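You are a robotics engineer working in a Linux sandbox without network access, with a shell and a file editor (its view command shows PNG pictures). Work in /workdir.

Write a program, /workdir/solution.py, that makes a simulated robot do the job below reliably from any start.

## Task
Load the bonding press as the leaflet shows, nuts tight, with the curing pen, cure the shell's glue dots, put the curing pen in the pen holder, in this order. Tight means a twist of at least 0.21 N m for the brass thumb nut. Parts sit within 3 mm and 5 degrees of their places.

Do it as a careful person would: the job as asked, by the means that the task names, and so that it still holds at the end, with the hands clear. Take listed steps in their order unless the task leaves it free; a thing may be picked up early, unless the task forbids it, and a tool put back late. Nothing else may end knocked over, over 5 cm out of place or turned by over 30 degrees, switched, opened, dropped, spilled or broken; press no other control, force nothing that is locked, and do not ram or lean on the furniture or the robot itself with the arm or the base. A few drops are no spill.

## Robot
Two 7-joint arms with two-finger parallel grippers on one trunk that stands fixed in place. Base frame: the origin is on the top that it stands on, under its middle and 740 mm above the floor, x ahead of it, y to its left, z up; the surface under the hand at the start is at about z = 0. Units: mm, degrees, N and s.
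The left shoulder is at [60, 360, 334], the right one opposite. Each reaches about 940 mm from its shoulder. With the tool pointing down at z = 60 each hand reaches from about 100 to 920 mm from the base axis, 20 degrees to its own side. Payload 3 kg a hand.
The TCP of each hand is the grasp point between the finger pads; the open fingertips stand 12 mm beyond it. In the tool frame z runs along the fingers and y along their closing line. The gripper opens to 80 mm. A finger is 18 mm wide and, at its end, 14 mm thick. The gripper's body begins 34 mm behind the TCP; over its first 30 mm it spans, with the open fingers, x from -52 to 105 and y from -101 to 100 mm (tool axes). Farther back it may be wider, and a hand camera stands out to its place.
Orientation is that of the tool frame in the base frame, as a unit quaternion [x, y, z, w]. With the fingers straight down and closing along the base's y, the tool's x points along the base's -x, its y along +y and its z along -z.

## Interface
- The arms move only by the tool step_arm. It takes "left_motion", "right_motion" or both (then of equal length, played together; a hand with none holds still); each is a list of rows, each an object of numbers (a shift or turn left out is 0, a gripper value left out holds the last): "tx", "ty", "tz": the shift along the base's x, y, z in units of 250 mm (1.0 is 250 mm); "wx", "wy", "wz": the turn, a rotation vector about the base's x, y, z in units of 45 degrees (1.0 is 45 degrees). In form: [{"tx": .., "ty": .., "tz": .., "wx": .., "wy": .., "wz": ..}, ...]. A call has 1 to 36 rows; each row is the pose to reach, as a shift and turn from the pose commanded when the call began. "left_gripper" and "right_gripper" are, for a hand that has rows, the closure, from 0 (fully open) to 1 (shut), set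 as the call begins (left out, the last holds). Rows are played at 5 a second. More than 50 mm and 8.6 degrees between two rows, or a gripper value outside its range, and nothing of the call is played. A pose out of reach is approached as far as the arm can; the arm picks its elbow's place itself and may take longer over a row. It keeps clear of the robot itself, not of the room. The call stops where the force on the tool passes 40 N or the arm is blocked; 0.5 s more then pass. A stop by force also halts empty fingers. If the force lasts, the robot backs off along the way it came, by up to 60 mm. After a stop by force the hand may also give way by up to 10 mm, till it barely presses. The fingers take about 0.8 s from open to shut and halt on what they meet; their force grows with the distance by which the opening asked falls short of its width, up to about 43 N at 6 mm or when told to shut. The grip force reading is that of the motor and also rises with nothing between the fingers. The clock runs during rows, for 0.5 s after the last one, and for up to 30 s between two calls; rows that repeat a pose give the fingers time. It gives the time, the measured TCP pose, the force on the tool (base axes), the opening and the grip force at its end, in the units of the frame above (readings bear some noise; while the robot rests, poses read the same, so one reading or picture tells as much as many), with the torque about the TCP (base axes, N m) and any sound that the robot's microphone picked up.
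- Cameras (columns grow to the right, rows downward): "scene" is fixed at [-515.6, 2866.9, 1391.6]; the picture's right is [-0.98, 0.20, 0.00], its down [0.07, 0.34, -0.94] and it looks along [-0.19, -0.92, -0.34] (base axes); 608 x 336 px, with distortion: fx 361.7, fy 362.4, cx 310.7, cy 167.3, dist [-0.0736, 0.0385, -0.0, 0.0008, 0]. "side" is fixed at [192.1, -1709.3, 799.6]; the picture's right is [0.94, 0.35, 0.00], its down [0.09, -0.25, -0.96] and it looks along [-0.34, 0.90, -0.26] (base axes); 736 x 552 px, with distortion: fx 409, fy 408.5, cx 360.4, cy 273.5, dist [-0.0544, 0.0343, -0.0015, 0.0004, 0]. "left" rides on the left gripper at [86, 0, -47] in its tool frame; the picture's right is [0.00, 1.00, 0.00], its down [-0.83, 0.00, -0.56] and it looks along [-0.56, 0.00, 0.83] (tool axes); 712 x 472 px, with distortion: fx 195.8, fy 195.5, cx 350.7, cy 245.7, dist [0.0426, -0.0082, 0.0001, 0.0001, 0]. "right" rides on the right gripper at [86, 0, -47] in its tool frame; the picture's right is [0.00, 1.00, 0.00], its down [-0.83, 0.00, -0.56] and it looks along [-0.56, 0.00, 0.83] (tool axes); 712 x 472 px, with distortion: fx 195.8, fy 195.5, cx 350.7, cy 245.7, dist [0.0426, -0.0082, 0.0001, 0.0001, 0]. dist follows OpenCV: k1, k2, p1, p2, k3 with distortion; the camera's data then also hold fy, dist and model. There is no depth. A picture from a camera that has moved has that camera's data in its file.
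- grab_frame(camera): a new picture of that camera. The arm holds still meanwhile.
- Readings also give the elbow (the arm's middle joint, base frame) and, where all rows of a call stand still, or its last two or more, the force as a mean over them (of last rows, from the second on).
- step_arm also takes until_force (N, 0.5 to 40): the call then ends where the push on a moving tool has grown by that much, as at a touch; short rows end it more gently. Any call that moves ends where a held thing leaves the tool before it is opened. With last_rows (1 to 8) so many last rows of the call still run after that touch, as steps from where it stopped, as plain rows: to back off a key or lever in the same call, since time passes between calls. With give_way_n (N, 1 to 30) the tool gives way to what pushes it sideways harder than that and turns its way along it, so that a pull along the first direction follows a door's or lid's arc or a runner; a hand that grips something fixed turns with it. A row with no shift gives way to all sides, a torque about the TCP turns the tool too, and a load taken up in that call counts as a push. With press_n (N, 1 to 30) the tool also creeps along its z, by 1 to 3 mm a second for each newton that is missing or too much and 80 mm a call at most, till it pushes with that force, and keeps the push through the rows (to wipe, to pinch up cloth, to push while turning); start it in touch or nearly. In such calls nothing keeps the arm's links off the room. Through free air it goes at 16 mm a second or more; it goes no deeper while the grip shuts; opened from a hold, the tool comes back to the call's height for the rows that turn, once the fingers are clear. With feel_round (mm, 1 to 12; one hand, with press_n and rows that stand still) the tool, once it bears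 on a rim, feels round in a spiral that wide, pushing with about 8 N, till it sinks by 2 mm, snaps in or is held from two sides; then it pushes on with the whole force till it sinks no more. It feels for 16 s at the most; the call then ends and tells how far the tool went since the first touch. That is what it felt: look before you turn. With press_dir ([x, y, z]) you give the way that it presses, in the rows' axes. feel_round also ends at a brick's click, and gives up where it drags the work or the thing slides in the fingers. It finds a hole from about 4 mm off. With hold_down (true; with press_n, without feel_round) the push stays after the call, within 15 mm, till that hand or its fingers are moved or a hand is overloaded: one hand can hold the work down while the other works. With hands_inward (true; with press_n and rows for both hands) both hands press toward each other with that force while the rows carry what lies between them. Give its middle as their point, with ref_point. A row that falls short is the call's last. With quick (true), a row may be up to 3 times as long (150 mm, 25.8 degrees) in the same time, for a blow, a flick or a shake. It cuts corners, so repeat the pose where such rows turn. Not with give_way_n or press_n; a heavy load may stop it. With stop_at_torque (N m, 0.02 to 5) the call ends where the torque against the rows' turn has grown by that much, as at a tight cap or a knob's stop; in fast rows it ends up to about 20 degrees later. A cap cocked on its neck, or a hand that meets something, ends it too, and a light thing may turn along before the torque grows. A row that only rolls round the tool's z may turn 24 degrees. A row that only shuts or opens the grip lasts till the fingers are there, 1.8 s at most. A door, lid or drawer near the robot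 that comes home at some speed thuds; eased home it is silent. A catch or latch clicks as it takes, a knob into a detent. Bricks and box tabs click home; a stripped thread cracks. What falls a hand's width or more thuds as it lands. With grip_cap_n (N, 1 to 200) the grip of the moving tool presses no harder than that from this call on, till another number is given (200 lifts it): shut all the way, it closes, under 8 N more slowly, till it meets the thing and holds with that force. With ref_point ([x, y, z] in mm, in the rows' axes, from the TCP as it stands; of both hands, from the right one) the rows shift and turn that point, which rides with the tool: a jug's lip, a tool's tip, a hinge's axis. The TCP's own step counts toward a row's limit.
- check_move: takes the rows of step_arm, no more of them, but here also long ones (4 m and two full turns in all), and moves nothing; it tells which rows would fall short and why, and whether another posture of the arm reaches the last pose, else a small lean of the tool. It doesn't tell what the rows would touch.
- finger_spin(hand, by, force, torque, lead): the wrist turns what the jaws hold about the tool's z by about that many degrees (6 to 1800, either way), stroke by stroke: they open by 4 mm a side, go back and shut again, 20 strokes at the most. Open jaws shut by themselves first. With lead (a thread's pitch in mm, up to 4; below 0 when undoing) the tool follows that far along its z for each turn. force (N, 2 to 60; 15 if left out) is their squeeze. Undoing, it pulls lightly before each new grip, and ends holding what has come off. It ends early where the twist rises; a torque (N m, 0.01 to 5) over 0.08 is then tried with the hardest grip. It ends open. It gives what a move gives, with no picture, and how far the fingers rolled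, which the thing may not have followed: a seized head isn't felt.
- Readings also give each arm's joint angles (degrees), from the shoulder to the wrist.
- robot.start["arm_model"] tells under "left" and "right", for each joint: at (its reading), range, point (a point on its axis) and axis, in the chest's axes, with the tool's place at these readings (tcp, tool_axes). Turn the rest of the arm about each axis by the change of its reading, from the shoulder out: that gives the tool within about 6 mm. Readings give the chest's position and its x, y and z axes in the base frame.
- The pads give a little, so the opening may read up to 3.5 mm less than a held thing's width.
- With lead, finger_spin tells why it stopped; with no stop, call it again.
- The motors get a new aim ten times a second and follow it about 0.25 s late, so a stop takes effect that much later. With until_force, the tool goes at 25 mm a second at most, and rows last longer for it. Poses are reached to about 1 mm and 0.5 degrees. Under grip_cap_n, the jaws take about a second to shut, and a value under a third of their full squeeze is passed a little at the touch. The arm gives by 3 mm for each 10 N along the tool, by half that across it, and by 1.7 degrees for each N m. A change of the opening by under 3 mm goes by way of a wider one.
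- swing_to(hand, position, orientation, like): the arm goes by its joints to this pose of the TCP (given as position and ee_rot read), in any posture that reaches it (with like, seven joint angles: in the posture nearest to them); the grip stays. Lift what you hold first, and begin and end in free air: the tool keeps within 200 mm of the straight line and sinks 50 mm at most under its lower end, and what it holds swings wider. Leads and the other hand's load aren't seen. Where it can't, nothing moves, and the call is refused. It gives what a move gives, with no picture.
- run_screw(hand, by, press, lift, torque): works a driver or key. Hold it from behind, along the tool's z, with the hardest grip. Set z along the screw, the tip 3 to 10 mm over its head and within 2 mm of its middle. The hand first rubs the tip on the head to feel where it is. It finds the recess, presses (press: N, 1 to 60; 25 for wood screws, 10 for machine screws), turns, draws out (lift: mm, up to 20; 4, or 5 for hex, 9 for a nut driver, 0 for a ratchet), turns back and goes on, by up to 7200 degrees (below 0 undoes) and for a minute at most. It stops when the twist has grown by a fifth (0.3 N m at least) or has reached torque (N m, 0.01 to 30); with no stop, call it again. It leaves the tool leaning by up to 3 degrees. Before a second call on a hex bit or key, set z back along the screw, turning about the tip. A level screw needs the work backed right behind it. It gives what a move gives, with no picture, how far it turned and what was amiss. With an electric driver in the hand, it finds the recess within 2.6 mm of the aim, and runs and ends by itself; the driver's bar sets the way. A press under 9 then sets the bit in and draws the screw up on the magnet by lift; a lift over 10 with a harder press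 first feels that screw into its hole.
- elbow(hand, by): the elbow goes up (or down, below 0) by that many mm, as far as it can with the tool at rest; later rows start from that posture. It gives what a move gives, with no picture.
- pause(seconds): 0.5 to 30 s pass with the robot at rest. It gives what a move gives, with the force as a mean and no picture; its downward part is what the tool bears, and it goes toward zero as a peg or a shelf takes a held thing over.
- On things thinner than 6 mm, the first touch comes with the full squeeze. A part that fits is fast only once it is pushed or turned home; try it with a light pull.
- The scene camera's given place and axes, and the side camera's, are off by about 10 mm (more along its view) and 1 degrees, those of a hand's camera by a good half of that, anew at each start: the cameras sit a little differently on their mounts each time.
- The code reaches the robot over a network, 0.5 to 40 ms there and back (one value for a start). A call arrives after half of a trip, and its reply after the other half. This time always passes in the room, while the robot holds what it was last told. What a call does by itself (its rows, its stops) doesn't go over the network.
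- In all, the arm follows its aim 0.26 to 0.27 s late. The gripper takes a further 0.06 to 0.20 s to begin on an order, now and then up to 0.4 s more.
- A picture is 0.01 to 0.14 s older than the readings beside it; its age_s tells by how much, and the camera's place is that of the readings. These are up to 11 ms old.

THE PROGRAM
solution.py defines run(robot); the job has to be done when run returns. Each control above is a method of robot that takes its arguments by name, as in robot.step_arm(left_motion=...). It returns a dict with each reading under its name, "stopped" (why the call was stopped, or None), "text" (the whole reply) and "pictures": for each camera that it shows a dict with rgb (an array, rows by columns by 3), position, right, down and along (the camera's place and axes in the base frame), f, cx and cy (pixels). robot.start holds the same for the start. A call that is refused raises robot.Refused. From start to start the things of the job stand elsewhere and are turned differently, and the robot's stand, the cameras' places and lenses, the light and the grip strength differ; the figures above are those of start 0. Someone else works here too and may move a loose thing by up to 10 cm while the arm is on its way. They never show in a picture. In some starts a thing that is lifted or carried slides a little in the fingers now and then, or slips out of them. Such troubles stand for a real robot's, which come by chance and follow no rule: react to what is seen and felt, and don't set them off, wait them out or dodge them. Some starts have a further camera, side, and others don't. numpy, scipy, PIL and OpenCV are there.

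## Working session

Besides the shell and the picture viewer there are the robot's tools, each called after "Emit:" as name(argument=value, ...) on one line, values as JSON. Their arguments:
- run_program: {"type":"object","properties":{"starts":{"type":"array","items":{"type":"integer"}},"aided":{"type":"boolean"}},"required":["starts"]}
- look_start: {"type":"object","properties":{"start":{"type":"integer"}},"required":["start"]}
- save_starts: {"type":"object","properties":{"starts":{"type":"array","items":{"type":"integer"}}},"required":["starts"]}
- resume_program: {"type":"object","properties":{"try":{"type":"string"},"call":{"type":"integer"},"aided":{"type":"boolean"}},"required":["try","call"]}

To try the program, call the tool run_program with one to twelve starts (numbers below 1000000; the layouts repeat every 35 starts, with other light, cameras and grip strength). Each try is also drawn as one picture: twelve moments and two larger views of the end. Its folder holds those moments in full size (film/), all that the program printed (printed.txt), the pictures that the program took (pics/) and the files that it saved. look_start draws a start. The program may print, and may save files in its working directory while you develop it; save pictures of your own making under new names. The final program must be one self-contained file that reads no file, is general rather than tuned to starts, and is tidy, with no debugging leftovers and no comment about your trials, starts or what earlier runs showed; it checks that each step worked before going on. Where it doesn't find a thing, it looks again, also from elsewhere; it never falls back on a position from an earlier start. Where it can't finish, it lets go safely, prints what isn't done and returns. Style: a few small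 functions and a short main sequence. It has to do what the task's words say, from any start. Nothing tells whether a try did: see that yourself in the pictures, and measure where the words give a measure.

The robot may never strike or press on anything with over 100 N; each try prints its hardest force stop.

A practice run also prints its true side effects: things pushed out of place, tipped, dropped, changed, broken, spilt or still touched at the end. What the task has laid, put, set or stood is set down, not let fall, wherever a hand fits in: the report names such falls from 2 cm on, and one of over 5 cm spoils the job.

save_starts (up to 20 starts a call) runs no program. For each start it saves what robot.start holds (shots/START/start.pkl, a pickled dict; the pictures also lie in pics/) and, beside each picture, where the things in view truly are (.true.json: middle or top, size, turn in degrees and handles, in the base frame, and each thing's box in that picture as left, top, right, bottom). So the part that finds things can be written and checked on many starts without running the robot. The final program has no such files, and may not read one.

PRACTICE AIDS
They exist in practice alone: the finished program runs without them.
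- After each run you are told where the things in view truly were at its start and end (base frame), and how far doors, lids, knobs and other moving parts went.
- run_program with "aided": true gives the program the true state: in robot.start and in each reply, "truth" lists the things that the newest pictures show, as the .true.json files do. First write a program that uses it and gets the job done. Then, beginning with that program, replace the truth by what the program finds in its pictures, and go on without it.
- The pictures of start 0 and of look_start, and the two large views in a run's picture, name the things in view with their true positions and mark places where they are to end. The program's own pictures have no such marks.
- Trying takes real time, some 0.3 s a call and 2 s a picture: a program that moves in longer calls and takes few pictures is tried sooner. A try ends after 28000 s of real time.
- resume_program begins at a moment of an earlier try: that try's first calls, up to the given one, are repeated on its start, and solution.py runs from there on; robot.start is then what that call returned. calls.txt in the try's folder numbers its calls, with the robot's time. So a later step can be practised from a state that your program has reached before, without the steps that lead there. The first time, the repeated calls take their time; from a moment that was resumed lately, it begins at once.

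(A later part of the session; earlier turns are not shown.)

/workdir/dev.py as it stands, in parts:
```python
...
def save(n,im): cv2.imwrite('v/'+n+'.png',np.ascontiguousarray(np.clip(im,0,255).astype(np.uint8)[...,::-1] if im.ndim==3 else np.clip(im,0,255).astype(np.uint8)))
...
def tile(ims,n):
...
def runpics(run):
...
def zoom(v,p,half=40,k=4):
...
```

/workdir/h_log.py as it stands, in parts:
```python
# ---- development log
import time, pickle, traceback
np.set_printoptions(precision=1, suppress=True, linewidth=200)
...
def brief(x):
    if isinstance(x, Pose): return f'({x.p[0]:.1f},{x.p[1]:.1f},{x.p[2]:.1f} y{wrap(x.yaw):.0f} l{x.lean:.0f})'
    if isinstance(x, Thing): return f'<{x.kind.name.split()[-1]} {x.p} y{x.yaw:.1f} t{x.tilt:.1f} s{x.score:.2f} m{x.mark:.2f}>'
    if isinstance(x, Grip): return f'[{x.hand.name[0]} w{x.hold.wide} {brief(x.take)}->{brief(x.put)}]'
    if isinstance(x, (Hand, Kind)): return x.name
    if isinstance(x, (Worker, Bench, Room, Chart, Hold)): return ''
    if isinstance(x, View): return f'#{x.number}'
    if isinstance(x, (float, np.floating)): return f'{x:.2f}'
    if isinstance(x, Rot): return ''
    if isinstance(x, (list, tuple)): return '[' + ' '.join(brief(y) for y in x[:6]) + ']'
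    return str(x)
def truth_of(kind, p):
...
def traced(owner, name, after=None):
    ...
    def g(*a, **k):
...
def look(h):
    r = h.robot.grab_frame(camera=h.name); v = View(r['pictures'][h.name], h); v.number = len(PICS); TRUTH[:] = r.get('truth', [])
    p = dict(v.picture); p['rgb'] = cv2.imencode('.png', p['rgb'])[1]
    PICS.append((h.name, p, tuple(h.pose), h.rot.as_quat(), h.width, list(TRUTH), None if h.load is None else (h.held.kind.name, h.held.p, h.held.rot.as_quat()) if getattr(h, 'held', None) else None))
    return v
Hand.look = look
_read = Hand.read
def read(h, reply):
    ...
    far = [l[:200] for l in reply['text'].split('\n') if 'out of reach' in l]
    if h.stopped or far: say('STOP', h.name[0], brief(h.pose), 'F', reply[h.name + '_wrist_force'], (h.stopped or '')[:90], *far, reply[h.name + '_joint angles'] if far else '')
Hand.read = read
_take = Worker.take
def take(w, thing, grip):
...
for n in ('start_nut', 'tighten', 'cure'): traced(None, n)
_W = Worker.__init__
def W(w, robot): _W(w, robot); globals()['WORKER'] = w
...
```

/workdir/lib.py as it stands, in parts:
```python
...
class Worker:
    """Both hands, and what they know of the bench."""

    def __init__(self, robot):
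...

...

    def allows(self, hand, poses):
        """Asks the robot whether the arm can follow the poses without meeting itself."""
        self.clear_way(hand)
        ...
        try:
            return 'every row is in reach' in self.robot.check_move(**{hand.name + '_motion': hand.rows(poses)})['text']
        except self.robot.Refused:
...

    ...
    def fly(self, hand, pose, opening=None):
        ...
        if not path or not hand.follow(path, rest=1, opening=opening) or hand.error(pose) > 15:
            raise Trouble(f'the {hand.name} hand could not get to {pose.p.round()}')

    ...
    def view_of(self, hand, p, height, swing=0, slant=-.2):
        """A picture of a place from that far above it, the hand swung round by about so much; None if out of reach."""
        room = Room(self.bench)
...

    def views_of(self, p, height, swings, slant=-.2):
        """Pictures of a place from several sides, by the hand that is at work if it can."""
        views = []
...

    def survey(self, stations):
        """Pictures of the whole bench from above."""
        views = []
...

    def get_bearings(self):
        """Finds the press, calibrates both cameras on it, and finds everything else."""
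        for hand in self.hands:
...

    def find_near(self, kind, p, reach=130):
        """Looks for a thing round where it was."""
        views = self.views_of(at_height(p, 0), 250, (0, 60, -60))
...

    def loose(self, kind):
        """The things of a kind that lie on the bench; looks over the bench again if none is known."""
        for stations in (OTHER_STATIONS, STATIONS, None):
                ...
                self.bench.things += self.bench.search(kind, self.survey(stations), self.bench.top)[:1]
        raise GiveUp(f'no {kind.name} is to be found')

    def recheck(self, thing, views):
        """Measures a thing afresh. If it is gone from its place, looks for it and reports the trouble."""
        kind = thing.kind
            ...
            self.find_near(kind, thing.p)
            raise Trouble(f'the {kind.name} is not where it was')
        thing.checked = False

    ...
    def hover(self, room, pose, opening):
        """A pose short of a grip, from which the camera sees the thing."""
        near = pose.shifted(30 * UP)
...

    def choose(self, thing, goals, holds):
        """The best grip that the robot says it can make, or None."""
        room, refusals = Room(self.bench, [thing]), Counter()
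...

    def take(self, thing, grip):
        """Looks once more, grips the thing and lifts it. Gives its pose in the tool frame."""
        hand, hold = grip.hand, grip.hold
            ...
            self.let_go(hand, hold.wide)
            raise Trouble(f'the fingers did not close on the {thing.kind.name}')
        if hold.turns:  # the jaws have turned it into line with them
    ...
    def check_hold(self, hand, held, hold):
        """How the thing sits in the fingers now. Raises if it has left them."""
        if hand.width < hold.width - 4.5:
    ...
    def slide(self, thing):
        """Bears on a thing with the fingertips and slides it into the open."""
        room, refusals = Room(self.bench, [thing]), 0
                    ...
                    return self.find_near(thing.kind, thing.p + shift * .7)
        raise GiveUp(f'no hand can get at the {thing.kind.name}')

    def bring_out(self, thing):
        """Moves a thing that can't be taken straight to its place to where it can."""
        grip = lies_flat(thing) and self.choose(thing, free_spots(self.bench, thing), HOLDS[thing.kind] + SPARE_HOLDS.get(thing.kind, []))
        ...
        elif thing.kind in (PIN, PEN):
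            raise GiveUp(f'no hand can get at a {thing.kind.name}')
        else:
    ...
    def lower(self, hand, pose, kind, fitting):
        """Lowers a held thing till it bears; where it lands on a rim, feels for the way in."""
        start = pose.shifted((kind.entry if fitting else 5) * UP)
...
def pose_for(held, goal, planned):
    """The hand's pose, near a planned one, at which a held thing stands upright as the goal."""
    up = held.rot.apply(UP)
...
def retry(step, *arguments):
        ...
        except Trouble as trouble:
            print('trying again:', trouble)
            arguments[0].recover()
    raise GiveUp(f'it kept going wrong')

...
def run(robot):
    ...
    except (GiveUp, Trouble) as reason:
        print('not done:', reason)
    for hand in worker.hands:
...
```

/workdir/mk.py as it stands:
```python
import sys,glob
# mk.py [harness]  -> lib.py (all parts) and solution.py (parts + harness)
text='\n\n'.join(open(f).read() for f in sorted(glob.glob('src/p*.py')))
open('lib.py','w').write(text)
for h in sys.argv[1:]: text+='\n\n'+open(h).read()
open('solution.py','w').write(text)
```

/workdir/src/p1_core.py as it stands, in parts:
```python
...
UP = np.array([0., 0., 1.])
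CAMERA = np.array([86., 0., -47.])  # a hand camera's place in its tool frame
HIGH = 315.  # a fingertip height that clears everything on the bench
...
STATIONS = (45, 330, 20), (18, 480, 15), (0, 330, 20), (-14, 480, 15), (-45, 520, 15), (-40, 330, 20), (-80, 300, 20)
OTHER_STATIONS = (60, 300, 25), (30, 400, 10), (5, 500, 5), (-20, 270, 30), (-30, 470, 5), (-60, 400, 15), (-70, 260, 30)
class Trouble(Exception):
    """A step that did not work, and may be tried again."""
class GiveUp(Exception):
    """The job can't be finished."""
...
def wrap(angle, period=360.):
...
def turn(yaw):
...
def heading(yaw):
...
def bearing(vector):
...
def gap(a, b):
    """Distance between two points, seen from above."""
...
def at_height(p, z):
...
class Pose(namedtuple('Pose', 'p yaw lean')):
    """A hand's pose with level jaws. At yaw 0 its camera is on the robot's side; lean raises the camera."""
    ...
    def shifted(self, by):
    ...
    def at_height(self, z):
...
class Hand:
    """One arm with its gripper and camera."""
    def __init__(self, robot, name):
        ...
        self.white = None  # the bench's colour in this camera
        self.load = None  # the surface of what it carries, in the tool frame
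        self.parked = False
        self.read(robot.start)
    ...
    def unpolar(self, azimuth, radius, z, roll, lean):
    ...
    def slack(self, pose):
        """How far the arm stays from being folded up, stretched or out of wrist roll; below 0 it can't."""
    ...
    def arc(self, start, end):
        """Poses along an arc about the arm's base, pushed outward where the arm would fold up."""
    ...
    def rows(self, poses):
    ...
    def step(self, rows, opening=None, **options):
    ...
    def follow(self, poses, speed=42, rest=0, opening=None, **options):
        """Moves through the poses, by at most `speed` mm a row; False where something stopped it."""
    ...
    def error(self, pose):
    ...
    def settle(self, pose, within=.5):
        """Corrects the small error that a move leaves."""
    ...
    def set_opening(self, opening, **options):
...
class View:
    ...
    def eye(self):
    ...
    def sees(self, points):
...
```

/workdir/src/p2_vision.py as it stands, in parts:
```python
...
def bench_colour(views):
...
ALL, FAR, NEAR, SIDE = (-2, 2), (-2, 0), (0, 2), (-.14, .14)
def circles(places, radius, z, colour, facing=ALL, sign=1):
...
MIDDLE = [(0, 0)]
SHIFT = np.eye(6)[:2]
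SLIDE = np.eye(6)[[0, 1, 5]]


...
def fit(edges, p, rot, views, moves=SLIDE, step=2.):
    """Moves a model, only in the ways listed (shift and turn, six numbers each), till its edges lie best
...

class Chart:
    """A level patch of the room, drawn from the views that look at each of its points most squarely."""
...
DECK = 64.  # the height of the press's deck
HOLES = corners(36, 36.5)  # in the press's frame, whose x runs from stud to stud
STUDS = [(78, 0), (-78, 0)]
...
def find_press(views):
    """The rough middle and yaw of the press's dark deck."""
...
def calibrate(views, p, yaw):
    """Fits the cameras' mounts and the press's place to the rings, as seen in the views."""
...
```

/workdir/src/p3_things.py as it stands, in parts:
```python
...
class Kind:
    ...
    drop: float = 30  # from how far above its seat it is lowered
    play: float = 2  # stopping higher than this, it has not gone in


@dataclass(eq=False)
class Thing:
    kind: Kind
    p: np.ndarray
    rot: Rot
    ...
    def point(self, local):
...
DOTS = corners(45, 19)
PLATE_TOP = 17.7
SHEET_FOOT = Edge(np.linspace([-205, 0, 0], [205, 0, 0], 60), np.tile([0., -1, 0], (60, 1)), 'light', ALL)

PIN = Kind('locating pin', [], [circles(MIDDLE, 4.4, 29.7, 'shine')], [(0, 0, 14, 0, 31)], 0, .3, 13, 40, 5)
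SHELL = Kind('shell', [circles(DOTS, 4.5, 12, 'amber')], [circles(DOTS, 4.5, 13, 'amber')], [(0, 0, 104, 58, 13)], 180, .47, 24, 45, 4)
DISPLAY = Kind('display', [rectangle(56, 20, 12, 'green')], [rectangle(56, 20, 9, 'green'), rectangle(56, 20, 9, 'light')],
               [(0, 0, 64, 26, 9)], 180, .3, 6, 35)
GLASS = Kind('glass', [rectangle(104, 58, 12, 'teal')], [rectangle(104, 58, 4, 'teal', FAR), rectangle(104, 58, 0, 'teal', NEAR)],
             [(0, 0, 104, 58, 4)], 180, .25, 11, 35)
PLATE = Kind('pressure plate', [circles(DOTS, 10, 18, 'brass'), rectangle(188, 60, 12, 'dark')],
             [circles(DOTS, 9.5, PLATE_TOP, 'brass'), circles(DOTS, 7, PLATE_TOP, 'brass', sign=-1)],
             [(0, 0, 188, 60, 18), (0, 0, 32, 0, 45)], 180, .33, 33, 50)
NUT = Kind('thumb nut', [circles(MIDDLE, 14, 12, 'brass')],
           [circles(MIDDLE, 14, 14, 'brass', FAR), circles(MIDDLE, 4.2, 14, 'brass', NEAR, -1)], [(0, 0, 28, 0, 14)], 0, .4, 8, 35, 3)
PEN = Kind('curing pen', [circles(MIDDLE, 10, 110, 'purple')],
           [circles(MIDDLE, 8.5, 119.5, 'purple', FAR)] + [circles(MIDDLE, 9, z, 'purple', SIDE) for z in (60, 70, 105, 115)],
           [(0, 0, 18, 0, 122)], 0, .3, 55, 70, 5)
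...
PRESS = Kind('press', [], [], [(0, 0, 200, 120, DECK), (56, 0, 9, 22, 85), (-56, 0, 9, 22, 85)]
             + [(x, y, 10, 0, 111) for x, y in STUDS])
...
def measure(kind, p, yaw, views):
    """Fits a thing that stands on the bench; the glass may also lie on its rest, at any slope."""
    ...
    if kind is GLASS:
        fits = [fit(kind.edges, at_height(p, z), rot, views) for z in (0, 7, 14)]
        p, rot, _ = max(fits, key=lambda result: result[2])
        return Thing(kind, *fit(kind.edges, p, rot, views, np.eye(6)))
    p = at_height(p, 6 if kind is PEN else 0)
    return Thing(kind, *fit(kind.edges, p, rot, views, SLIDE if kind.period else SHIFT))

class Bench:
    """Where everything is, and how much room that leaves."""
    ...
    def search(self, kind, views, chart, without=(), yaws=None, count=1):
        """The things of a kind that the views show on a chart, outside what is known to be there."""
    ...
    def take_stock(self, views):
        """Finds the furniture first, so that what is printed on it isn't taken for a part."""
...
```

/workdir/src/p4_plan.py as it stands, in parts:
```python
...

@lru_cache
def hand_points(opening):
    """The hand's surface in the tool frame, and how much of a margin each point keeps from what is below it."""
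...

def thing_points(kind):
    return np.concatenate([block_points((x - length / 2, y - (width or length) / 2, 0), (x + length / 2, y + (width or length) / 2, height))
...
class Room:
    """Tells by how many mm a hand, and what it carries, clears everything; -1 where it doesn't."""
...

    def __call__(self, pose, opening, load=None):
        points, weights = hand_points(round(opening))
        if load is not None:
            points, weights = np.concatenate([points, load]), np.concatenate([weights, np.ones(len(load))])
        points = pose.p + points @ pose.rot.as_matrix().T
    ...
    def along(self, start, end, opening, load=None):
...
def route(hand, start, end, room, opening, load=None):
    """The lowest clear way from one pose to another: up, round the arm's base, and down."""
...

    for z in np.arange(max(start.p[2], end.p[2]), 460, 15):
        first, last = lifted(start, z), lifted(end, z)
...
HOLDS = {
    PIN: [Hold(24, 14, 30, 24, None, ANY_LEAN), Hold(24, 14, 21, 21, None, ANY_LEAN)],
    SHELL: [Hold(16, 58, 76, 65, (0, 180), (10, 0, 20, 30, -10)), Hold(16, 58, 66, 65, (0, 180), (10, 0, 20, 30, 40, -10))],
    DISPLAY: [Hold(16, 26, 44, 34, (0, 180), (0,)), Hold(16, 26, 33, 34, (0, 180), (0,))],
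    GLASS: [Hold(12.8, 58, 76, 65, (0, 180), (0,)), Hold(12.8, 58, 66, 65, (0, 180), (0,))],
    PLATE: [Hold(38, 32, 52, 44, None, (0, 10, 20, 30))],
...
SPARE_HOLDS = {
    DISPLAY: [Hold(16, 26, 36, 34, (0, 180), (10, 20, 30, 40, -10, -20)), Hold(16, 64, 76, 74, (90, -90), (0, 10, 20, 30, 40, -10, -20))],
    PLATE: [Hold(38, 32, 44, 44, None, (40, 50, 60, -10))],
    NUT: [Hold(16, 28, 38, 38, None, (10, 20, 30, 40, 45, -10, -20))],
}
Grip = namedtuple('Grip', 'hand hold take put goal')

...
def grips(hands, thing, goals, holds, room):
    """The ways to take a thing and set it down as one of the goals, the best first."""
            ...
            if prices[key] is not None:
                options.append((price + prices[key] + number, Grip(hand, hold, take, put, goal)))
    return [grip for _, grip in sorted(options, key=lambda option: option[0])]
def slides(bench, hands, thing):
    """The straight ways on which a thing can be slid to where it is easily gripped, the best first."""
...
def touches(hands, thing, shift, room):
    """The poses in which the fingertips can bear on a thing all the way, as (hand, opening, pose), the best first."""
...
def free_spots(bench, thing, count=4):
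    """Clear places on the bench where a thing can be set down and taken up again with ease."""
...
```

```bash
cd /workdir && python - <<'E'
s=open('src/p1_core.py').read()
s=s.replace("""        self.load = None  # the surface of what it carries, in the tool frame
""","""        self.held = None  # what it carries, in the tool frame
        self.grip = None  # how that was taken
""")
open('src/p1_core.py','w').write(s)

s=open('src/p2_vision.py').read()
s=s.replace("""SHIFT = np.eye(6)[:2]
SLIDE = np.eye(6)[[0, 1, 5]]
""","""SHIFT, SLIDE, RISE, FREE = np.eye(6)[:2], np.eye(6)[[0, 1, 5]], np.eye(6)[2:3], np.eye(6)
""")
s=s.replace('''class Chart:''','''def best_fit(edges, places, rot, views, moves, step=2.):
    return max((fit(edges, p, rot, views, moves, step) for p in places), key=lambda result: result[2])


class Chart:''')
open('src/p2_vision.py','w').write(s)

s=open('src/p3_things.py').read()
s=s.replace("""    play: float = 2  # stopping higher than this, it has not gone in
""","""    play: float = 2  # stopping higher than this, it has not gone in
    close: list = None  # the edges that show in the fingers and on the press, if they are not the same

    @property
    def moves(self):
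        return SLIDE if self.period else SHIFT
""")
s=s.replace("0, .3, 13, 40, 5)","0, .3, 13, 40, 4,\n           [circles(MIDDLE, 4.7, 30.2, 'shine', NEAR)])")
s=s.replace("180, .3, 6, 35)","180, .3, 15, 35, 9)")
s=s.replace("""        fits = [fit(kind.edges, at_height(p, z), rot, views) for z in (0, 7, 14)]
        p, rot, _ = max(fits, key=lambda result: result[2])
        return Thing(kind, *fit(kind.edges, p, rot, views, np.eye(6)))
""","""        p, rot, _ = best_fit(kind.edges, [at_height(p, z) for z in (0, 7, 14)], rot, views, SLIDE)
        return Thing(kind, *fit(kind.edges, p, rot, views, FREE))
""").replace("views, SLIDE if kind.period else SHIFT))","views, kind.moves))")
open('src/p3_things.py','w').write(s)

s=open('src/p4_plan.py').read()
s=s.replace("def thing_points(kind):","@lru_cache\ndef thing_points(kind):")
s=s.replace("""    def __call__(self, pose, opening, load=None):
        points, weights = hand_points(round(opening))
        if load is not None:
""","""    def __call__(self, pose, opening, held=None):
        points, weights = hand_points(round(opening))
        if held:
            load = held.point(thing_points(held.kind))
""").replace("opening, load","opening, held")
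s=s.replace("np.arange(max(start.p[2], end.p[2]), 460, 15)","np.arange(max(start.p[2], end.p[2], 100), 460, 15)")
s=s.replace("'hand hold take put goal'","'hand hold thing take put goal'").replace("Grip(hand, hold, take, put, goal)","Grip(hand, hold, thing, take, put, goal)")
open('src/p4_plan.py','w').write(s)
E
cat > src/p5_work.py <<'E'
# ---------------------------------------------------------------- handling things

def pose_for(held, goal, planned):
    """The hand's pose, near a planned one, at which a held thing stands upright as the goal."""
    up = held.rot.apply(UP)
    pose = planned._replace(lean=np.degrees(np.arctan2(up[0], -up[2])))
    if held.kind.period:
        pose = pose._replace(yaw=pose.yaw + wrap(goal.yaw - bearing((pose.rot * held.rot).apply([1, 0, 0])), 180))
    return pose._replace(p=goal.p - pose.rot.apply(held.p))


def in_tool_frame(thing, p, rot):
    return Thing(thing.kind, rot.inv().apply(thing.p - p), rot.inv() * thing.rot)


def lies_flat(thing):
    return thing.tilt < 4


class Worker:
    """Both hands, and what they know of the bench."""

    def __init__(self, robot):
        self.robot = robot
        self.hands = [Hand(robot, 'left'), Hand(robot, 'right')]
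        self.bench = None

    # Getting about

    def allows(self, hand, poses):
        """Asks the robot whether the arm can follow the poses without meeting itself."""
        self.clear_way(hand)
        poses = poses if len(poses) <= 36 else [poses[int(k)] for k in np.linspace(0, len(poses) - 1, 36)]
        try:
            return 'every row is in reach' in self.robot.check_move(**{hand.name + '_motion': hand.rows(poses)})['text']
        except self.robot.Refused:
            return False

    def clear_way(self, hand):
        for other in self.hands:
            if other is not hand and not other.parked:
                self.park(other)

    def park(self, hand):
        rest = hand.unpolar(60 * hand.side, 420, 380, 45 * hand.side, 0)
        hand.follow(self.way(hand, rest) or [hand.pose.at_height(380)] + hand.arc(hand.pose.at_height(380), rest))
        hand.parked = True

    def way(self, hand, pose, opening=None):
        if self.bench is None:
            return hand.arc(hand.pose, pose)
        return route(hand, hand.pose, pose, Room(self.bench), max(opening or 0, hand.width), hand.held)

    def fly(self, hand, pose, opening=None):
        self.clear_way(hand)
        path = self.way(hand, pose, opening)
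        hand.parked = False
        if not path or not hand.follow(path, rest=1, opening=opening) or hand.error(pose) > 15:
            raise Trouble(f'the {hand.name} hand could not get to {pose.p.round()}')

    # Looking

    def view_of(self, hand, p, height, swing=0, slant=-.2):
        """A picture of a place from that far above it, the hand swung round by about so much; None if out of reach."""
        room = Room(self.bench)
        stances = (25 if slant < 0 else 10, slant), (45, -.2), (10, .2), (0, .6), (0, 1.)
        for (lean, slope), extra in product(stances, (0, 25, -25, 55, -55)):
            pose = Pose(p, bearing(p - hand.base) + swing + extra, lean)
            pose = pose.shifted(height * (UP - slope * heading(pose.yaw)) - pose.rot.apply(CAMERA))
            if hand.slack(pose) > 0 and room(pose, 80) >= 8:
                path = route(hand, hand.pose, pose, room, 80)
                if path and self.allows(hand, path):
                    self.fly(hand, pose, 80)
                    return hand.look()
        return None

    def views_of(self, p, height, swings, slant=-.2):
        """Pictures of a place from several sides, by the hand that is at work if it can."""
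        views = []
        for hand in sorted(self.hands, key=lambda hand: gap(p, hand.base) + 300 * hand.parked):
            views += [view for swing in swings[len(views):] if (view := self.view_of(hand, p, height, swing, slant))]
        return views

    def survey(self, stations):
        """Pictures of the whole bench from above."""
        views = []
        for hand in self.hands:
            for azimuth, radius, lean in stations:
                self.fly(hand, hand.unpolar(azimuth * hand.side, radius, HIGH, 45 * hand.side, lean), 80)
                views.append(hand.look())
            if hand.white is None:
                hand.white = bench_colour([view for view in views if view.hand is hand])
        return views

    def get_bearings(self):
        """Finds the press, calibrates both cameras on it, and finds everything else."""
        for hand in self.hands:
            hand.follow([hand.pose.at_height(max(hand.p[2], HIGH))])
        views = self.survey(STATIONS)
        p, yaw = find_press(views)
        self.bench = Bench(Thing(PRESS, p, turn(yaw)), self.hands)
        self.bench.low += 130  # nothing else is known yet, so keep above the height of the pen
        close = []
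        for hand in self.hands[::-1]:
            close += [view for stance in ((300, 0, -.2), (230, -70, .3), (160, 0, .2), (230, 70, .3))
                      if (view := self.view_of(hand, p + UP * DECK, *stance))]
        p, yaw = calibrate(close + [view for view in views if view.sees(p + UP * DECK) and gap(view.eye, p) < 300], p, yaw)
        self.bench = Bench(Thing(PRESS, p, turn(yaw)), self.hands)
        self.bench.take_stock(views)

    def find_near(self, kind, p, reach=130):
        """Looks for a thing round where it was."""
        views = self.views_of(at_height(p, 0), 250, (0, 60, -60))
        found = self.bench.search(kind, views, Chart(p, (reach, reach), 2)) if views else []
        for thing in found:
            close = self.views_of(thing.p, 160, (40, -40)) if kind is GLASS else []
            self.bench.things.append(replace(measure(kind, thing.p, thing.yaw, close + views), checked=True))

    def loose(self, kind):
        """The things of a kind that lie on the bench; looks over the bench again if none is known."""
        for stations in (OTHER_STATIONS, STATIONS, None):
            if things := [thing for thing in self.bench.things if thing.kind is kind and not thing.placed]:
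                return things
            if stations:
                self.bench.things += self.bench.search(kind, self.survey(stations), self.bench.top)
        raise GiveUp(f'no {kind.name} is to be found')

    def recheck(self, thing, views):
        """Measures a thing afresh. If it is gone from its place, looks for it and reports the trouble."""
        kind = thing.kind
        p, rot, score = fit(kind.edges, thing.p, thing.rot, views, kind.moves)
        if score > kind.sure and gap(p, thing.p) < 3.5:
            thing.p, thing.rot = p, rot
        elif not (thing.checked and score > kind.sure / 3):
            self.bench.things.remove(thing)
            self.find_near(kind, thing.p)
            raise Trouble(f'the {kind.name} is not where it was')
        thing.checked = False

    # Taking and setting down

    def hover(self, room, pose, opening):
        """A pose short of a grip, from which the camera sees the thing."""
        near = pose.shifted(30 * UP)
        back = near.shifted(-70 * pose.rot.apply(UP))
        return back if room.along(back, near, opening) >= min(4, room(pose, opening)) else near.shifted(70 * UP)

    def choose(self, thing, goals, holds):
        """The best grip that the robot says it can make, or None."""
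        room, refusals = Room(self.bench, [thing]), Counter()
        for grip in grips(self.hands, thing, goals, holds, room):
            hand, hold, _, take, put, goal = grip
            taking, putting = (hand, round(take.yaw), take.lean), (hand, round(put.yaw), put.lean, goal)
            if refusals[taking] or refusals[putting] > 1 or refusals[hand] > 60:
                continue
            near, lifted, over = take.shifted(30 * UP), take.shifted(thing.kind.drop * UP), put.shifted(thing.kind.drop * UP)
            there = route(hand, hand.pose, self.hover(room, take, hold.wide), room, hold.wide)
            onward = route(hand, lifted, over, room, hold.width, in_tool_frame(thing, take.p, take.rot))
            if not there or not self.allows(hand, there + [near, take]):
                refusals.update([taking, hand])
            elif not onward or not self.allows(hand, there + [near, take, lifted] + onward + [put]):
                refusals.update([putting, hand])
            else:
                return grip
        return None

    def close_in(self, hand, pose, opening, name):
        """Lowers the open fingers round a thing."""
        hand.follow([pose.shifted(30 * UP), pose.shifted(22 * UP)], speed=25)
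        hand.settle(pose.shifted(22 * UP))
        if not hand.follow([pose.shifted(1.5 * UP)], speed=5, until_force=6) or not hand.settle(pose):
            self.let_go(hand, opening)
            raise Trouble(f'the fingers met something at the {name}')

    def take(self, grip):
        """Looks once more, grips the thing and lifts it."""
        hand, hold, thing, planned = grip[:4]
        self.fly(hand, self.hover(Room(self.bench, [thing]), planned, hold.wide), hold.wide)
        yaw = thing.yaw
        self.recheck(thing, [hand.look()])
        pose = Pose(thing.point([0, 0, hold.height]), planned.yaw + wrap(thing.yaw - yaw, 180) * bool(hold.turns), planned.lean)
        self.close_in(hand, pose, hold.wide, thing.kind.name)
        hand.set_opening(0)
        if not -3.5 < hand.width - hold.width < 1.5:
            self.let_go(hand, hold.wide)
            raise Trouble(f'the fingers did not close on the {thing.kind.name}')
        if hold.turns:  # the jaws have turned it into line with them
            thing.rot = turn(thing.yaw - wrap(thing.yaw - hand.pose.yaw, 90))
        hand.held, hand.grip = in_tool_frame(thing, hand.p, hand.rot), grip
        hand.held.p[1] = 0
        self.bench.things.remove(thing)
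        out = -12 * pose.rot.apply(UP) if thing.kind is PIN else 12 * UP
        hand.follow([pose.shifted(out), pose.shifted(out).at_height(pose.p[2] + thing.kind.drop)], speed=8)
        self.check_width(hand)

    def let_go(self, hand, opening):
        hand.set_opening(opening)
        hand.held = None
        hand.follow([hand.pose.shifted(12 * UP)], speed=6)
        hand.follow([hand.pose.shifted(45 * UP)], speed=25)

    def has_lost(self, hand):
        return hand.width < hand.grip.hold.width - 4.5 or 'left the' in (hand.stopped or '')

    def check_width(self, hand):
        if self.has_lost(hand):
            raise Trouble(f'the {hand.held.kind.name} slipped out of the fingers')

    def check_hold(self, hand):
        """Measures how far a held thing has slid down in the fingers, and gives the height of its foot."""
        self.check_width(hand)
        held, kind = hand.held, hand.held.kind
        p, rot = hand.p + hand.rot.apply(held.p), hand.rot * held.rot
        found, _, score = best_fit(kind.close or kind.edges, [p - slip * UP for slip in (0, 4, 8)], rot, [hand.look()], RISE, 1.)
        if score > kind.sure / 2 and abs(found[2] - p[2]) > 1.3:
            held.p, p = hand.rot.inv().apply(found - hand.p), found
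        return p[2]

    def is_down(self, hand, goal):
        self.check_width(hand)
        limit = goal.p[2] + goal.kind.play
        return (hand.p + hand.rot.apply(hand.held.p))[2] < limit or self.check_hold(hand) < limit

    def lower(self, hand, goal, planned):
        """Lowers a held thing till it bears; where it lands on a rim, feels for the way in."""
        self.check_hold(hand)
        pose = pose_for(hand.held, goal, planned)
        start = pose.shifted((goal.kind.entry if goal.placed else 8) * UP)
        hand.follow([start], speed=12)
        hand.settle(start, .35)
        end = pose.at_height(max(pose.p[2] - 2, RIM_CLEAR if goal.kind is DISPLAY and goal.placed else 0))
        hand.follow([end], speed=2.5, until_force=4)
        if self.is_down(hand, goal):
            return True
        if goal.placed:
            hand.step([{}] * 5, press_n=10, feel_round=4, press_dir=[0, 0, -1])
        return self.is_down(hand, goal)

    def carry(self, hand, goal, planned):
        """Takes a held thing to its goal and lowers it there."""
        over = pose_for(hand.held, goal, planned).shifted(goal.kind.drop * UP)
        self.fly(hand, over)
        for _ in range(3):
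            if self.lower(hand, goal, planned):
                return
            hand.follow([hand.pose.at_height(over.p[2])], speed=10)
        raise Trouble(f'the {goal.kind.name} would not go into its place')

    def set_down(self, hand, goal, planned):
        self.carry(hand, goal, planned)
        self.let_go(hand, hand.grip.hold.narrow)
        self.bench.things.append(replace(goal))

    def put_back(self, hand):
        thing = hand.grip.thing
        self.set_down(hand, replace(thing, placed=thing.kind is PEN), hand.grip.take)
        self.bench.things[-1].placed = False

    def slide(self, thing):
        """Bears on a thing with the fingertips and slides it into the open."""
        room = Room(self.bench, [thing])
        for shift in slides(self.bench, self.hands, thing)[:6]:
            for hand, opening, pose in touches(self.hands, thing, shift, room)[:40]:
                near, hover = pose.shifted(25 * UP), self.hover(room, pose, opening)
                there = route(hand, hand.pose, hover, room, opening)
                if there and self.allows(hand, there + [near, pose, pose.shifted(shift / 2), pose.shifted(shift)]):
                    self.fly(hand, hover, opening)
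                    self.recheck(thing, [hand.look()])
                    hand.follow([near], speed=25)
                    hand.settle(near, 1.)
                    hand.follow([pose.shifted(-12 * UP)], speed=3, until_force=2)
                    steps = int(np.linalg.norm(shift) / 4) + 1
                    for count in np.diff([*range(0, steps, 33), steps]):
                        path = [hand.pose.shifted(shift * max(k, 0) / steps) for k in range(-2, count + 1)]
                        hand.step(hand.rows(path), press_n=11, press_dir=[0, 0, -1])
                    hand.follow([hand.pose.shifted(40 * UP)], speed=12)
                    self.bench.things.remove(thing)
                    return self.find_near(thing.kind, thing.p + shift * .7)
        raise GiveUp(f'no hand can get at the {thing.kind.name}')

    def bring_out(self, thing):
        """Moves a thing that can't be taken straight to its place to where it can."""
        holds = HOLDS[thing.kind] + SPARE_HOLDS.get(thing.kind, [])
        if grip := lies_flat(thing) and self.choose(thing, free_spots(self.bench, thing), holds):
            self.take(grip)
            self.set_down(grip.hand, grip.goal, grip.put)
        elif thing.kind in (PIN, PEN):
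            raise GiveUp(f'no hand can get at a {thing.kind.name}')
        else:
            self.slide(thing)

    def pick_for(self, goal):
        """Takes up a thing of the goal's kind, in a grip that will do for the goal."""
        for _ in range(6):
            thing = min(self.loose(goal.kind), key=lambda thing: gap(thing.p, goal.p))
            if grip := lies_flat(thing) and self.choose(thing, [goal], HOLDS[goal.kind]):
                self.take(grip)
                return grip
            self.bring_out(thing)
        raise GiveUp(f'the {goal.kind.name} stays out of reach')

    def recover(self):
        """Puts back what a hand still holds, or looks for what it has lost."""
        for hand in self.hands:
            if hand.held and self.has_lost(hand):
                kind, hand.held = hand.held.kind, None
                p = hand.p
                hand.follow([hand.pose.shifted(40 * UP)], speed=15)
                self.find_near(kind, p)
            elif hand.held:
                self.put_back(hand)
E
cat > src/p6_job.py <<'E'
# ---------------------------------------------------------------- the job

def seat(worker, kind, spot, z):
    press = worker.bench.press
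    return Thing(kind, press.point([*spot, z]), press.rot, placed=True)


def retry(step, worker, *arguments):
    for _ in range(8):
        try:
            worker.recover()
            return step(worker, *arguments)
        except Trouble as trouble:
            print('trying again:', trouble)
    raise GiveUp('it kept going wrong')


def is_seated(goal, view):
    kind = goal.kind
    p, rot, score = fit(kind.close or kind.edges, goal.p, goal.rot, [view], kind.moves, 1.)
    is_seated.info = p - goal.p, np.degrees((rot * goal.rot.inv()).magnitude()), score
    return score > kind.sure / 2 and gap(p, goal.p) < 2.5 and np.degrees((rot * goal.rot.inv()).magnitude()) < 4


def load_part(worker, goal):
    grip = worker.pick_for(goal)
    worker.set_down(grip.hand, goal, grip.put)
    if not is_seated(goal, grip.hand.look()):
        raise GiveUp('not seated')


def spin(hand, by, **limit):
    hand.read(hand.robot.finger_spin(hand=hand.name, by=by, lead=PITCH, **limit))


def nut_height(nut, view):
    p, _, score = best_fit(NUT.edges, [at_height(nut.p, z) for z in (NUT_SEAT, 102, STUD_START)], nut.rot, [view], RISE, 1.)
    nut_height.info = score
    if score < NUT.sure / 2:
        raise Trouble('a thumb nut is not on its stud')
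    return p[2]


def start_nut(worker, goal):
    grip = worker.pick_for(goal)
    hand = grip.hand
    worker.carry(hand, goal, grip.put)
    spin(hand, 720)
    worker.let_go(hand, grip.hold.narrow)
    goal.p[2] = nut_height(goal, hand.look())
    worker.bench.things.append(goal)
    return grip


def screw(worker, grip, torque=None):
    hand, nut = grip.hand, grip.goal
    pose = grip.put.at_height(nut.p[2] + grip.hold.height)
    worker.fly(hand, pose.shifted(40 * UP), grip.hold.narrow)
    worker.close_in(hand, pose, grip.hold.narrow, NUT.name)
    if torque:
        for _ in range(3):
            spin(hand, 1080, torque=torque)
            if hand.stopped:
                break
    else:
        spin(hand, max(6, (nut.p[2] - NUT_SEAT - 1) / PITCH * 360))
    worker.let_go(hand, grip.hold.narrow)
    nut.p[2] = nut_height(nut, hand.look())


def look_at_dots(worker):
    return [view for x in (45, -45) for view in worker.views_of(worker.bench.press.point([x, 0, SHELL_RIM]), 160, (0,), 0)]


def cure(worker):
    look_at_dots(worker)
    spots = [seat(worker, PEN, dot, NUT_SEAT + 10) for dot in DOTS]
    grip = worker.pick_for(spots[0])
    hand = grip.hand
    for spot in spots:
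        worker.fly(hand, pose_for(hand.held, spot, grip.put).shifted(35 * UP))
        worker.check_hold(hand)
        pose = pose_for(hand.held, spot, grip.put)
        hand.follow([pose], speed=5, until_force=4)
        hand.settle(pose)
        hand.read(worker.robot.pause(seconds=4.5))
        hand.look()
        hand.follow([pose.shifted(35 * UP)], speed=15)
    worker.put_back(hand)
    hand.look()
    look_at_dots(worker)


def run(robot):
    worker = Worker(robot)
    try:
        worker.get_bearings()
        for hole in HOLES:
            retry(load_part, worker, seat(worker, PIN, hole, DECK - 10))
        for kind, z in (SHELL, DECK), (DISPLAY, SHELL_FLOOR), (GLASS, SHELL_RIM), (PLATE, GLASS_TOP):
            retry(load_part, worker, seat(worker, kind, MIDDLE[0], z))
        first = retry(start_nut, worker, seat(worker, NUT, STUDS[0], STUD_START))
        retry(screw, worker, first)
        second = retry(start_nut, worker, seat(worker, NUT, STUDS[1], STUD_START))
        for grip in second, first, second:
            retry(screw, worker, grip, TWIST)
        retry(cure, worker)
    except (GiveUp, Trouble) as reason:
        print('not done:', reason)
    for hand in worker.hands:
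        if not hand.parked:
            worker.park(hand)
E
python - <<'E'
s=open('/workdir/src/p3_things.py').read()
s=s.replace("""PLATE_TOP = 17.7
""","""PLATE_TOP = 17.7
SHELL_FLOOR, SHELL_RIM, GLASS_TOP = DECK + 3, DECK + 13, DECK + 17
RIM_CLEAR = SHELL_RIM + 13  # the lowest TCP height at which the fingertips clear the shell
STUD_START = 106.  # the foot of a nut that rests on a stud's tip
NUT_SEAT = GLASS_TOP + PLATE_TOP
PITCH = 1.25
TWIST = .3  # N m
""")
open('/workdir/src/p3_things.py','w').write(s)
s=open('/workdir/h_log.py').read()
a=s.index("    PICS.append("); b=s.index("    return v\n")
s=s[:a]+"    PICS.append((h.name, p, tuple(h.pose), h.rot.as_quat(), h.width, list(TRUTH), (h.held.kind.name, h.held.p, h.held.rot.as_quat()) if h.held else None))\n"+s[b:]
a=s.index("_take = Worker.take"); b=s.index("_W = Worker.__init__")
s=s[:a]+'''def mid(h): return h.p + h.rot.apply(h.held.point([0, 0, max(s[4] for s in h.held.kind.solids) / 2]))
traced(Worker, 'recheck', lambda r, w, t, v: brief(t) + truth_of(t.kind, t.p))
traced(Worker, 'take', lambda r, w, g: f'width {g.hand.width}')
traced(Worker, 'check_hold', lambda r, w, h: f'#{len(PICS)-1} w{h.width} held {h.held.p} centre {mid(h)} ' + truth_of(h.held.kind, h.p))
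traced(Worker, 'lower', lambda r, w, h, *a: brief(h.pose) + f" F{h.reply[h.name + '_wrist_force']}")
traced(Worker, 'get_bearings', lambda r, w: '\\n'.join(map(brief, w.bench.fixed[:1] + w.bench.fixed[4:] + w.bench.things)) + str([h.mount for h in w.hands]) + str(calibrate.info))
for n in ('choose', 'slide', 'find_near', 'survey', 'put_back'): traced(Worker, n)
traced(Bench, 'search')
traced(None, 'is_seated', lambda r, g, v: brief(is_seated.info) + truth_of(g.kind, g.p))
traced(None, 'nut_height', lambda r, g, v: brief(nut_height.info) + truth_of(g.kind, g.p))
traced(None, 'spin', lambda r, h, *a: brief(h.pose) + f" rolled {h.reply.get('fingers rolled')} w{h.width}")
for n in ('load_part', 'start_nut', 'screw', 'cure', 'look_at_dots'): traced(None, n)
'''+s[b:]
s=s.replace("""return f'<{x.kind.name.split()[-1]} {x.p} y{x.yaw:.1f} t{x.tilt:.1f} s{x.score:.2f} m{x.mark:.2f}>'""",
"""return f'<{x.kind.name.split()[-1]} {x.p}' + (f' y{x.yaw:.1f}' if x.kind.period else '') + (f' t{x.tilt:.1f}' if x.tilt > .3 else '') + (f' s{x.score:.2f} m{x.mark:.2f}>' if x.score else '>')""")
s=s.replace("(h.stopped or '')[:90]","re.sub(r'stopped in row |\\(\\w+ hand\\)|the force on the tool changed.*|; the comm.*', '', h.stopped or '')[:120]").replace("import time,","import re, time,")
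s=s.replace("    if isinstance(x, Rot): return ''","    if isinstance(x, Rot): return ''\n    if isinstance(x, np.ndarray): return str(x)")
open('/workdir/h_log.py','w').write(s)
E
cd /workdir; python mk.py h_log.py; python -c "import solution"
```

```text
(no output)
```

Emit:
run_program(starts=[1,5], aided=true)

```text
start 1: the program ran to its end; ended at 258 s after 182 calls; force stops 1, the hardest at 40 N; side effects: none; picture: runs/021_start1/film.png
truly, at the start (base frame, mm): locating pin middle [354.0, 215.0, 16.0], turned -32.0 degrees; locating pin middle [407.0, 36.0, 16.0], turned -37.0 degrees; grey cover shell middle [254.0, 514.0, 7.0], turned 31.0 degrees; green display middle [419.0, 154.0, 5.0], turned 2.0 degrees; cover glass middle [440.0, 351.0, 16.0], turned -81.0 degrees; black pressure plate middle [137.0, -143.0, 23.0], turned -69.0 degrees; brass thumb nut middle [471.0, -1.0, 7.0], turned -20.0 degrees; brass thumb nut middle [408.0, -184.0, 7.0], turned -163.0 degrees; curing pen middle [390.0, -320.0, 67.0], turned -90.0 degrees; pen holder top [390.0, -320.0, 6.0], turned -90.0 degrees; leaflet middle [642.0, 55.0, 133.0], turned -83.0 degrees
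truly, at the end (base frame, mm): locating pin middle [238.0, 86.0, 70.0], turned 15.0 degrees; locating pin middle [333.0, -71.0, 7.0], turned 178.0 degrees; grey cover shell middle [254.0, 514.0, 7.0], turned 31.0 degrees; green display middle [419.0, 154.0, 5.0], turned 2.0 degrees; cover glass middle [440.0, 351.0, 16.0], turned -81.0 degrees; black pressure plate middle [137.0, -143.0, 23.0], turned -69.0 degrees; brass thumb nut middle [471.0, -1.0, 7.0], turned -20.0 degrees; brass thumb nut middle [408.0, -184.0, 7.0], turned -163.0 degrees; curing pen middle [390.0, -320.0, 67.0], turned -90.0 degrees; pen holder top [390.0, -320.0, 6.0], turned -90.0 degrees
trying again: the locating pin is not where it was
trying again: the left hand could not get to [311.  15. 119.]
not done: no hand can get at a locating pin

start 5: the program ran to its end; ended at 122 s after 59 calls; force stops 0; side effects: none; picture: runs/021_start5/film.png
truly, at the start (base frame, mm): locating pin middle [370.0, 189.0, 16.0], turned 91.0 degrees; locating pin middle [431.0, 37.0, 16.0], turned 81.0 degrees; locating pin middle [475.0, 56.0, 16.0], turned 115.0 degrees; locating pin middle [326.0, 157.0, 16.0], turned -51.0 degrees; grey cover shell middle [365.0, 337.0, 7.0], turned 68.0 degrees; green display middle [537.0, 350.0, 5.0], turned -67.0 degrees; cover glass middle [455.0, 330.0, 16.0], turned -90.0 degrees; black pressure plate middle [168.0, -137.0, 23.0], turned -11.0 degrees; brass thumb nut middle [209.0, -299.0, 7.0], turned -7.0 degrees; brass thumb nut middle [492.0, -345.0, 7.0], turned -51.0 degrees; curing pen middle [390.0, -320.0, 67.0], turned -90.0 degrees; pen holder top [390.0, -320.0, 6.0], turned -90.0 degrees; leaflet middle [635.0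, 72.0, 133.0], turned -98.0 degrees
truly, at the end (base frame, mm): locating pin middle [370.0, 189.0, 16.0], turned 91.0 degrees; locating pin middle [431.0, 37.0, 16.0], turned 81.0 degrees; locating pin middle [475.0, 56.0, 16.0], turned 115.0 degrees; grey cover shell middle [365.0, 337.0, 7.0], turned 68.0 degrees; green display middle [537.0, 350.0, 5.0], turned -67.0 degrees; cover glass middle [455.0, 330.0, 16.0], turned -90.0 degrees; black pressure plate middle [168.0, -137.0, 23.0], turned -11.0 degrees; brass thumb nut middle [209.0, -299.0, 7.0], turned -7.0 degrees; brass thumb nut middle [492.0, -345.0, 7.0], turned -51.0 degrees; curing pen middle [390.0, -320.0, 67.0], turned -90.0 degrees; pen holder top [390.0, -320.0, 6.0], turned -90.0 degrees
not done: no hand can get at a locating pin
```

```bash
cd /workdir && cat > lg <<'E'
#!/bin/bash
# lg run [from-pattern] [width]
grep -v "^ *[0-9]* *search\|check_hold \(left\|right\)$\| take \[\| recheck <" runs/$1*/log.txt | sed -n "/${2:-.}/,\$p" | cut -c1-${3:-190}
E
chmod +x lg; ./lg 021_start1 "press"; ./lg 021_start5 "press"; grep -c . runs/021_start5/calls.txt; tail -5 runs/021_start5/calls.txt | cut -c1-200
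```

```text
   86  ->  <press [275.2  50.7   0. ] y90.0>
<leaflet [549.3  43.3   0. ] y-83.3 s0.52 m0.37>
<card [ 535.5 -283.3    0. ] y-90.0 s0.72 m0.95>
<holder [ 389.8 -319.6    6. ] y0.0>
<pen [ 389.8 -319.6    6. ] s0.79 m0.69>
<plate [ 137.  -142.2    0. ] y110.8 s0.44 m0.59>
<shell [254.4 514.6   0. ] y30.5 s0.86 m0.82>
<display [419.2 155.1   0. ] y2.5 s0.56 m0.72>
<nut [ 407.8 -183.6    0. ] s0.82 m0.79>
<nut [470.9   0.1   0. ] s0.79 m0.67>
<glass [440.3 351.2  15. ] y99.5 t2.5 s0.48 m0.52>
<pin [407.7  36.1   0. ] s0.98 m0.69>
<pin [354.2 214.6   0. ] s0.92 m0.69>
<pin [322.3 179.9   0. ] s0.89 m0.68>
<pin [ 335.9 -148.2    0. ] s0.76 m0.61>[array([ 2.9,  2.4, -3.5, -0.2, -0.1, -0.2]), array([ 2.3, -1.7,  1.2, -0.5, -0.5, -0.1])](np.float64(0.08006083626356997), np.float64(0.0), 14, 14)
   86 load_part <pin [238.7  86.7  54. ]>
   86  choose <pin [322.3 179.9   0. ] s0.89 m0.68> [<pin [238.7  86.7  54. ]>] [ ]
  122   -> [l w30 (322.3,179.9,24.0 y-90 l0)->(238.7,86.7,78.0 y30 l0)] 
  132    ->  <pin [322.2 179.4   0. ] s0.89 m0.68>TRUE[322.0, 180.0, 16.0] y-106.0 t0 z[0.0, 31.0]
  146   ->  width 13.1
  151  lower left <pin [238.7  86.7  54. ]> (238.7,86.7,78.0 y30 l0)
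  151    -> 92.30 #23 w13.1 held [ 0.3 -0.  27.3] centre [238.9  87.1 107.8] TRUE[239.0, 87.0, 111.0] y15.0 t0 z[95.0, 126.0]
  158   -> True (239.7,86.8,80.0 y30 l-0) F[-0.2, -1.0, 0.0]
  161  is_seated <pin [238.7  86.7  54. ]> #24
  161   -> True [[1.1 0.4 0. ] 0.00 0.97]TRUE[238.0, 86.0, 70.0] y15.0 t0 z[54.0, 85.0]
  161 load_part <pin [311.7  86.7  54. ]>
  161  choose <pin [407.7  36.1   0. ] s0.98 m0.69> [<pin [311.7  86.7  54. ]>] [ ]
  161   -> [l w30 (407.7,36.1,24.0 y0 l10)->(311.7,86.7,78.0 y-60 l10)] 
  165    ->  <pin [407.7  36.7   0. ] s0.98 m0.69>TRUE[407.0, 36.0, 16.0] y-37.0 t0 z[0.0, 31.0]
  179   ->  width 13.0
  182  lower left <pin [311.7  86.7  54. ]> (311.7,86.7,78.0 y-60 l10)
  182    -> 94.70 #26 w13.0 held [-4.1  0.  23.1] centre [312.9  87.4 110.2] TRUE[313.0, 88.0, 110.0] y-97.0 t0 z[95.0, 126.0]
  188   STOP l (311.3,87.5,87.2 y-60 l11) F [0.0, -0.2, -0.4] 3 :  
  188    -> 63.70 #27 w13.0 held [-4.1  0.  23.1] centre [311.3  87.7  79.2] TRUE[311.0, 88.0, 79.0] y-96.0 t0 z[64.0, 95.0]
  195   STOP l (312.1,85.3,77.8 y-61 l10) F [0.4, 0.9, -0.3] 5 : the force on the tool passed its limit at 40 N (the readings are from after the stop) 
  195   -> True (312.1,85.3,77.8 y-61 l10) F[0.4, 0.9, -0.3]
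  198  is_seated <pin [311.7  86.7  54. ]> #28
  198   -> True [[ 1.  -1.2  0. ] 0.00 0.96]TRUE[312.0, 86.0, 70.0] y-97.0 t0 z[54.0, 85.0]
  198 load_part <pin [311.7  14.7  54. ]>
  198  choose <pin [ 335.9 -148.2    0. ] s0.76 m0.61> [<pin [311.7  14.7  54. ]>] [ ]
  198   -> [l w30 (335.9,-148.2,24.0 y-120 l10)->(311.7,14.7,78.0 y0 l10)] 
  204    find_near locating pin [ 335.9 -148.2    0. ]
  214      -> [<pin [ 335.4 -147.2    0. ] s0.89 m0.63>] 
  214    !! recheck the locating pin is not where it was
  214   !! take the locating pin is not where it was
  214  !! load_part the locating pin is not where it was
  214 load_part <pin [311.7  14.7  54. ]>
  214  choose <pin [ 335.4 -147.2    0. ] s0.89 m0.00> [<pin [311.7  14.7  54. ]>] [ ]
  214   -> [l w30 (335.4,-147.2,24.0 y-120 l10)->(311.7,14.7,78.0 y0 l10)] 
  219    ->  <pin [ 335.7 -147.9    0. ] s0.89 m0.00>TRUE[335.0, -148.0, 16.0] y178.0 t0 z[0.0, 31.0]
  233   ->  width 12.9
  235  STOP l (329.9,-89.0,118.7 y-76 l10) F [-0.8, 0.3, 0.8] 10 : the held thing left the tool 
  235  !! load_part the left hand could not get to [311.  15. 119.]
  236 find_near locating pin [329.9 -89.  118.7]
  246   -> [<pin [328.9 -50.9   0. ] s0.47 m0.65>] 
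  246 load_part <pin [311.7  14.7  54. ]>
  246  choose <pin [328.9 -50.9   0. ] s0.47 m0.00> [<pin [311.7  14.7  54. ]>] [ ]
  246  choose <pin [328.9 -50.9   0. ] s0.47 m0.00> [<pin [410.  -64.7   0. ]> <pin [410.   65.3   0. ]> <pin [480.  -94.7   0. ]> <pin [ 280.  -124.7    0. ]>] [ ]
  246  !! load_part no hand can get at a locating pin
  258 END 216
   86  ->  <press [274.8  49.7   0. ] y90.0>
<leaflet [541.9  83.    0. ] y-98.0 s0.52 m0.38>
<card [ 535.5 -285.     0. ] y-90.0 s0.71 m1.00>
<holder [ 390. -320.    6.] y0.0>
<pen [ 390. -320.    6.] s0.73 m0.68>
<plate [ 167.8 -137.8    0. ] y168.7 s0.41 m0.66>
<shell [364.4 336.4   0. ] y68.0 s0.79 m0.76>
<display [535.6 349.5   0. ] y112.8 s0.61 m0.64>
<nut [ 209.1 -299.1    0. ] s0.78 m0.80>
<nut [ 491.5 -345.6    0. ] s0.68 m0.72>
<glass [454.3 329.9  13.8] y90.1 t1.5 s0.56 m0.65>
<pin [429.4  36.1   0. ] s0.99 m0.69>
<pin [370.  188.5   0. ] s0.98 m0.69>
<pin [473.8  55.7   0. ] s0.91 m0.69>
<pin [326.4 157.7   0. ] s0.82 m0.37>[array([ 2.5, -1.5,  4.6, -0.1,  0. ,  1. ]), array([-5. , -0.4, -0.8, -0.2,  0.4,  0.3])](np.float64(0.07641013650948025), np.float64(0.0), 14, 14)
   86 load_part <pin [238.2  85.7  54. ]>
   86  choose <pin [326.4 157.7   0. ] s0.82 m0.37> [<pin [238.2  85.7  54. ]>] [ ]
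   86  choose <pin [326.4 157.7   0. ] s0.82 m0.37> [<pin [410.  -45.1   0. ]> <pin [410.  114.9   0. ]> <pin [ 370.  -115.1    0. ]> <pin [470.  154.9   0. ]>] [ ]
   86  !! load_part no hand can get at a locating pin
  122 END 104
59
55 82.2 s grab_frame
56 82.3 s check_move
57 85.7 s step_arm
58 85.8 s grab_frame
59 121.7 s step_arm
```

```bash
cd /workdir && python - <<E
from dev import *
H,V=runpics('021_start1')
print(len(V),[ (t['centre'],t['yaw'],t['tilt'],t['size'] if 'size' in t else '') for t in V[-1].T if 'pin' in t['name']])
save('a',np.vstack([tile([zoom(v,[333,-71,7],50,4) for v in V[-3:]],3),tile([zoom(V[k],[335,-148,16],50,4) for k in (29,30,33)],3)]))
H,V=runpics('021_start5')
vs=sorted(V,key=lambda v:-gap(v.eye,[275,50])/v.eye[2])
vs=[v for v in vs if v.sees(np.array([275,50,30.]))][:6]
save('b',tile([zoom(v,[290,80,40],70,3)*1.5 for v in vs],3))
E
```

```text
37 [([238.0, 86.0, 70.0], 15.0, 0, [14.0, 14.0, 31.0]), ([354.0, 215.0, 16.0], -32.0, 0, [14.0, 14.0, 31.0]), ([312.0, 86.0, 70.0], -97.0, 0, [14.0, 14.0, 31.0]), ([333.0, -71.0, 7.0], 178.0, 90, [14.0, 14.0, 31.0])]
```

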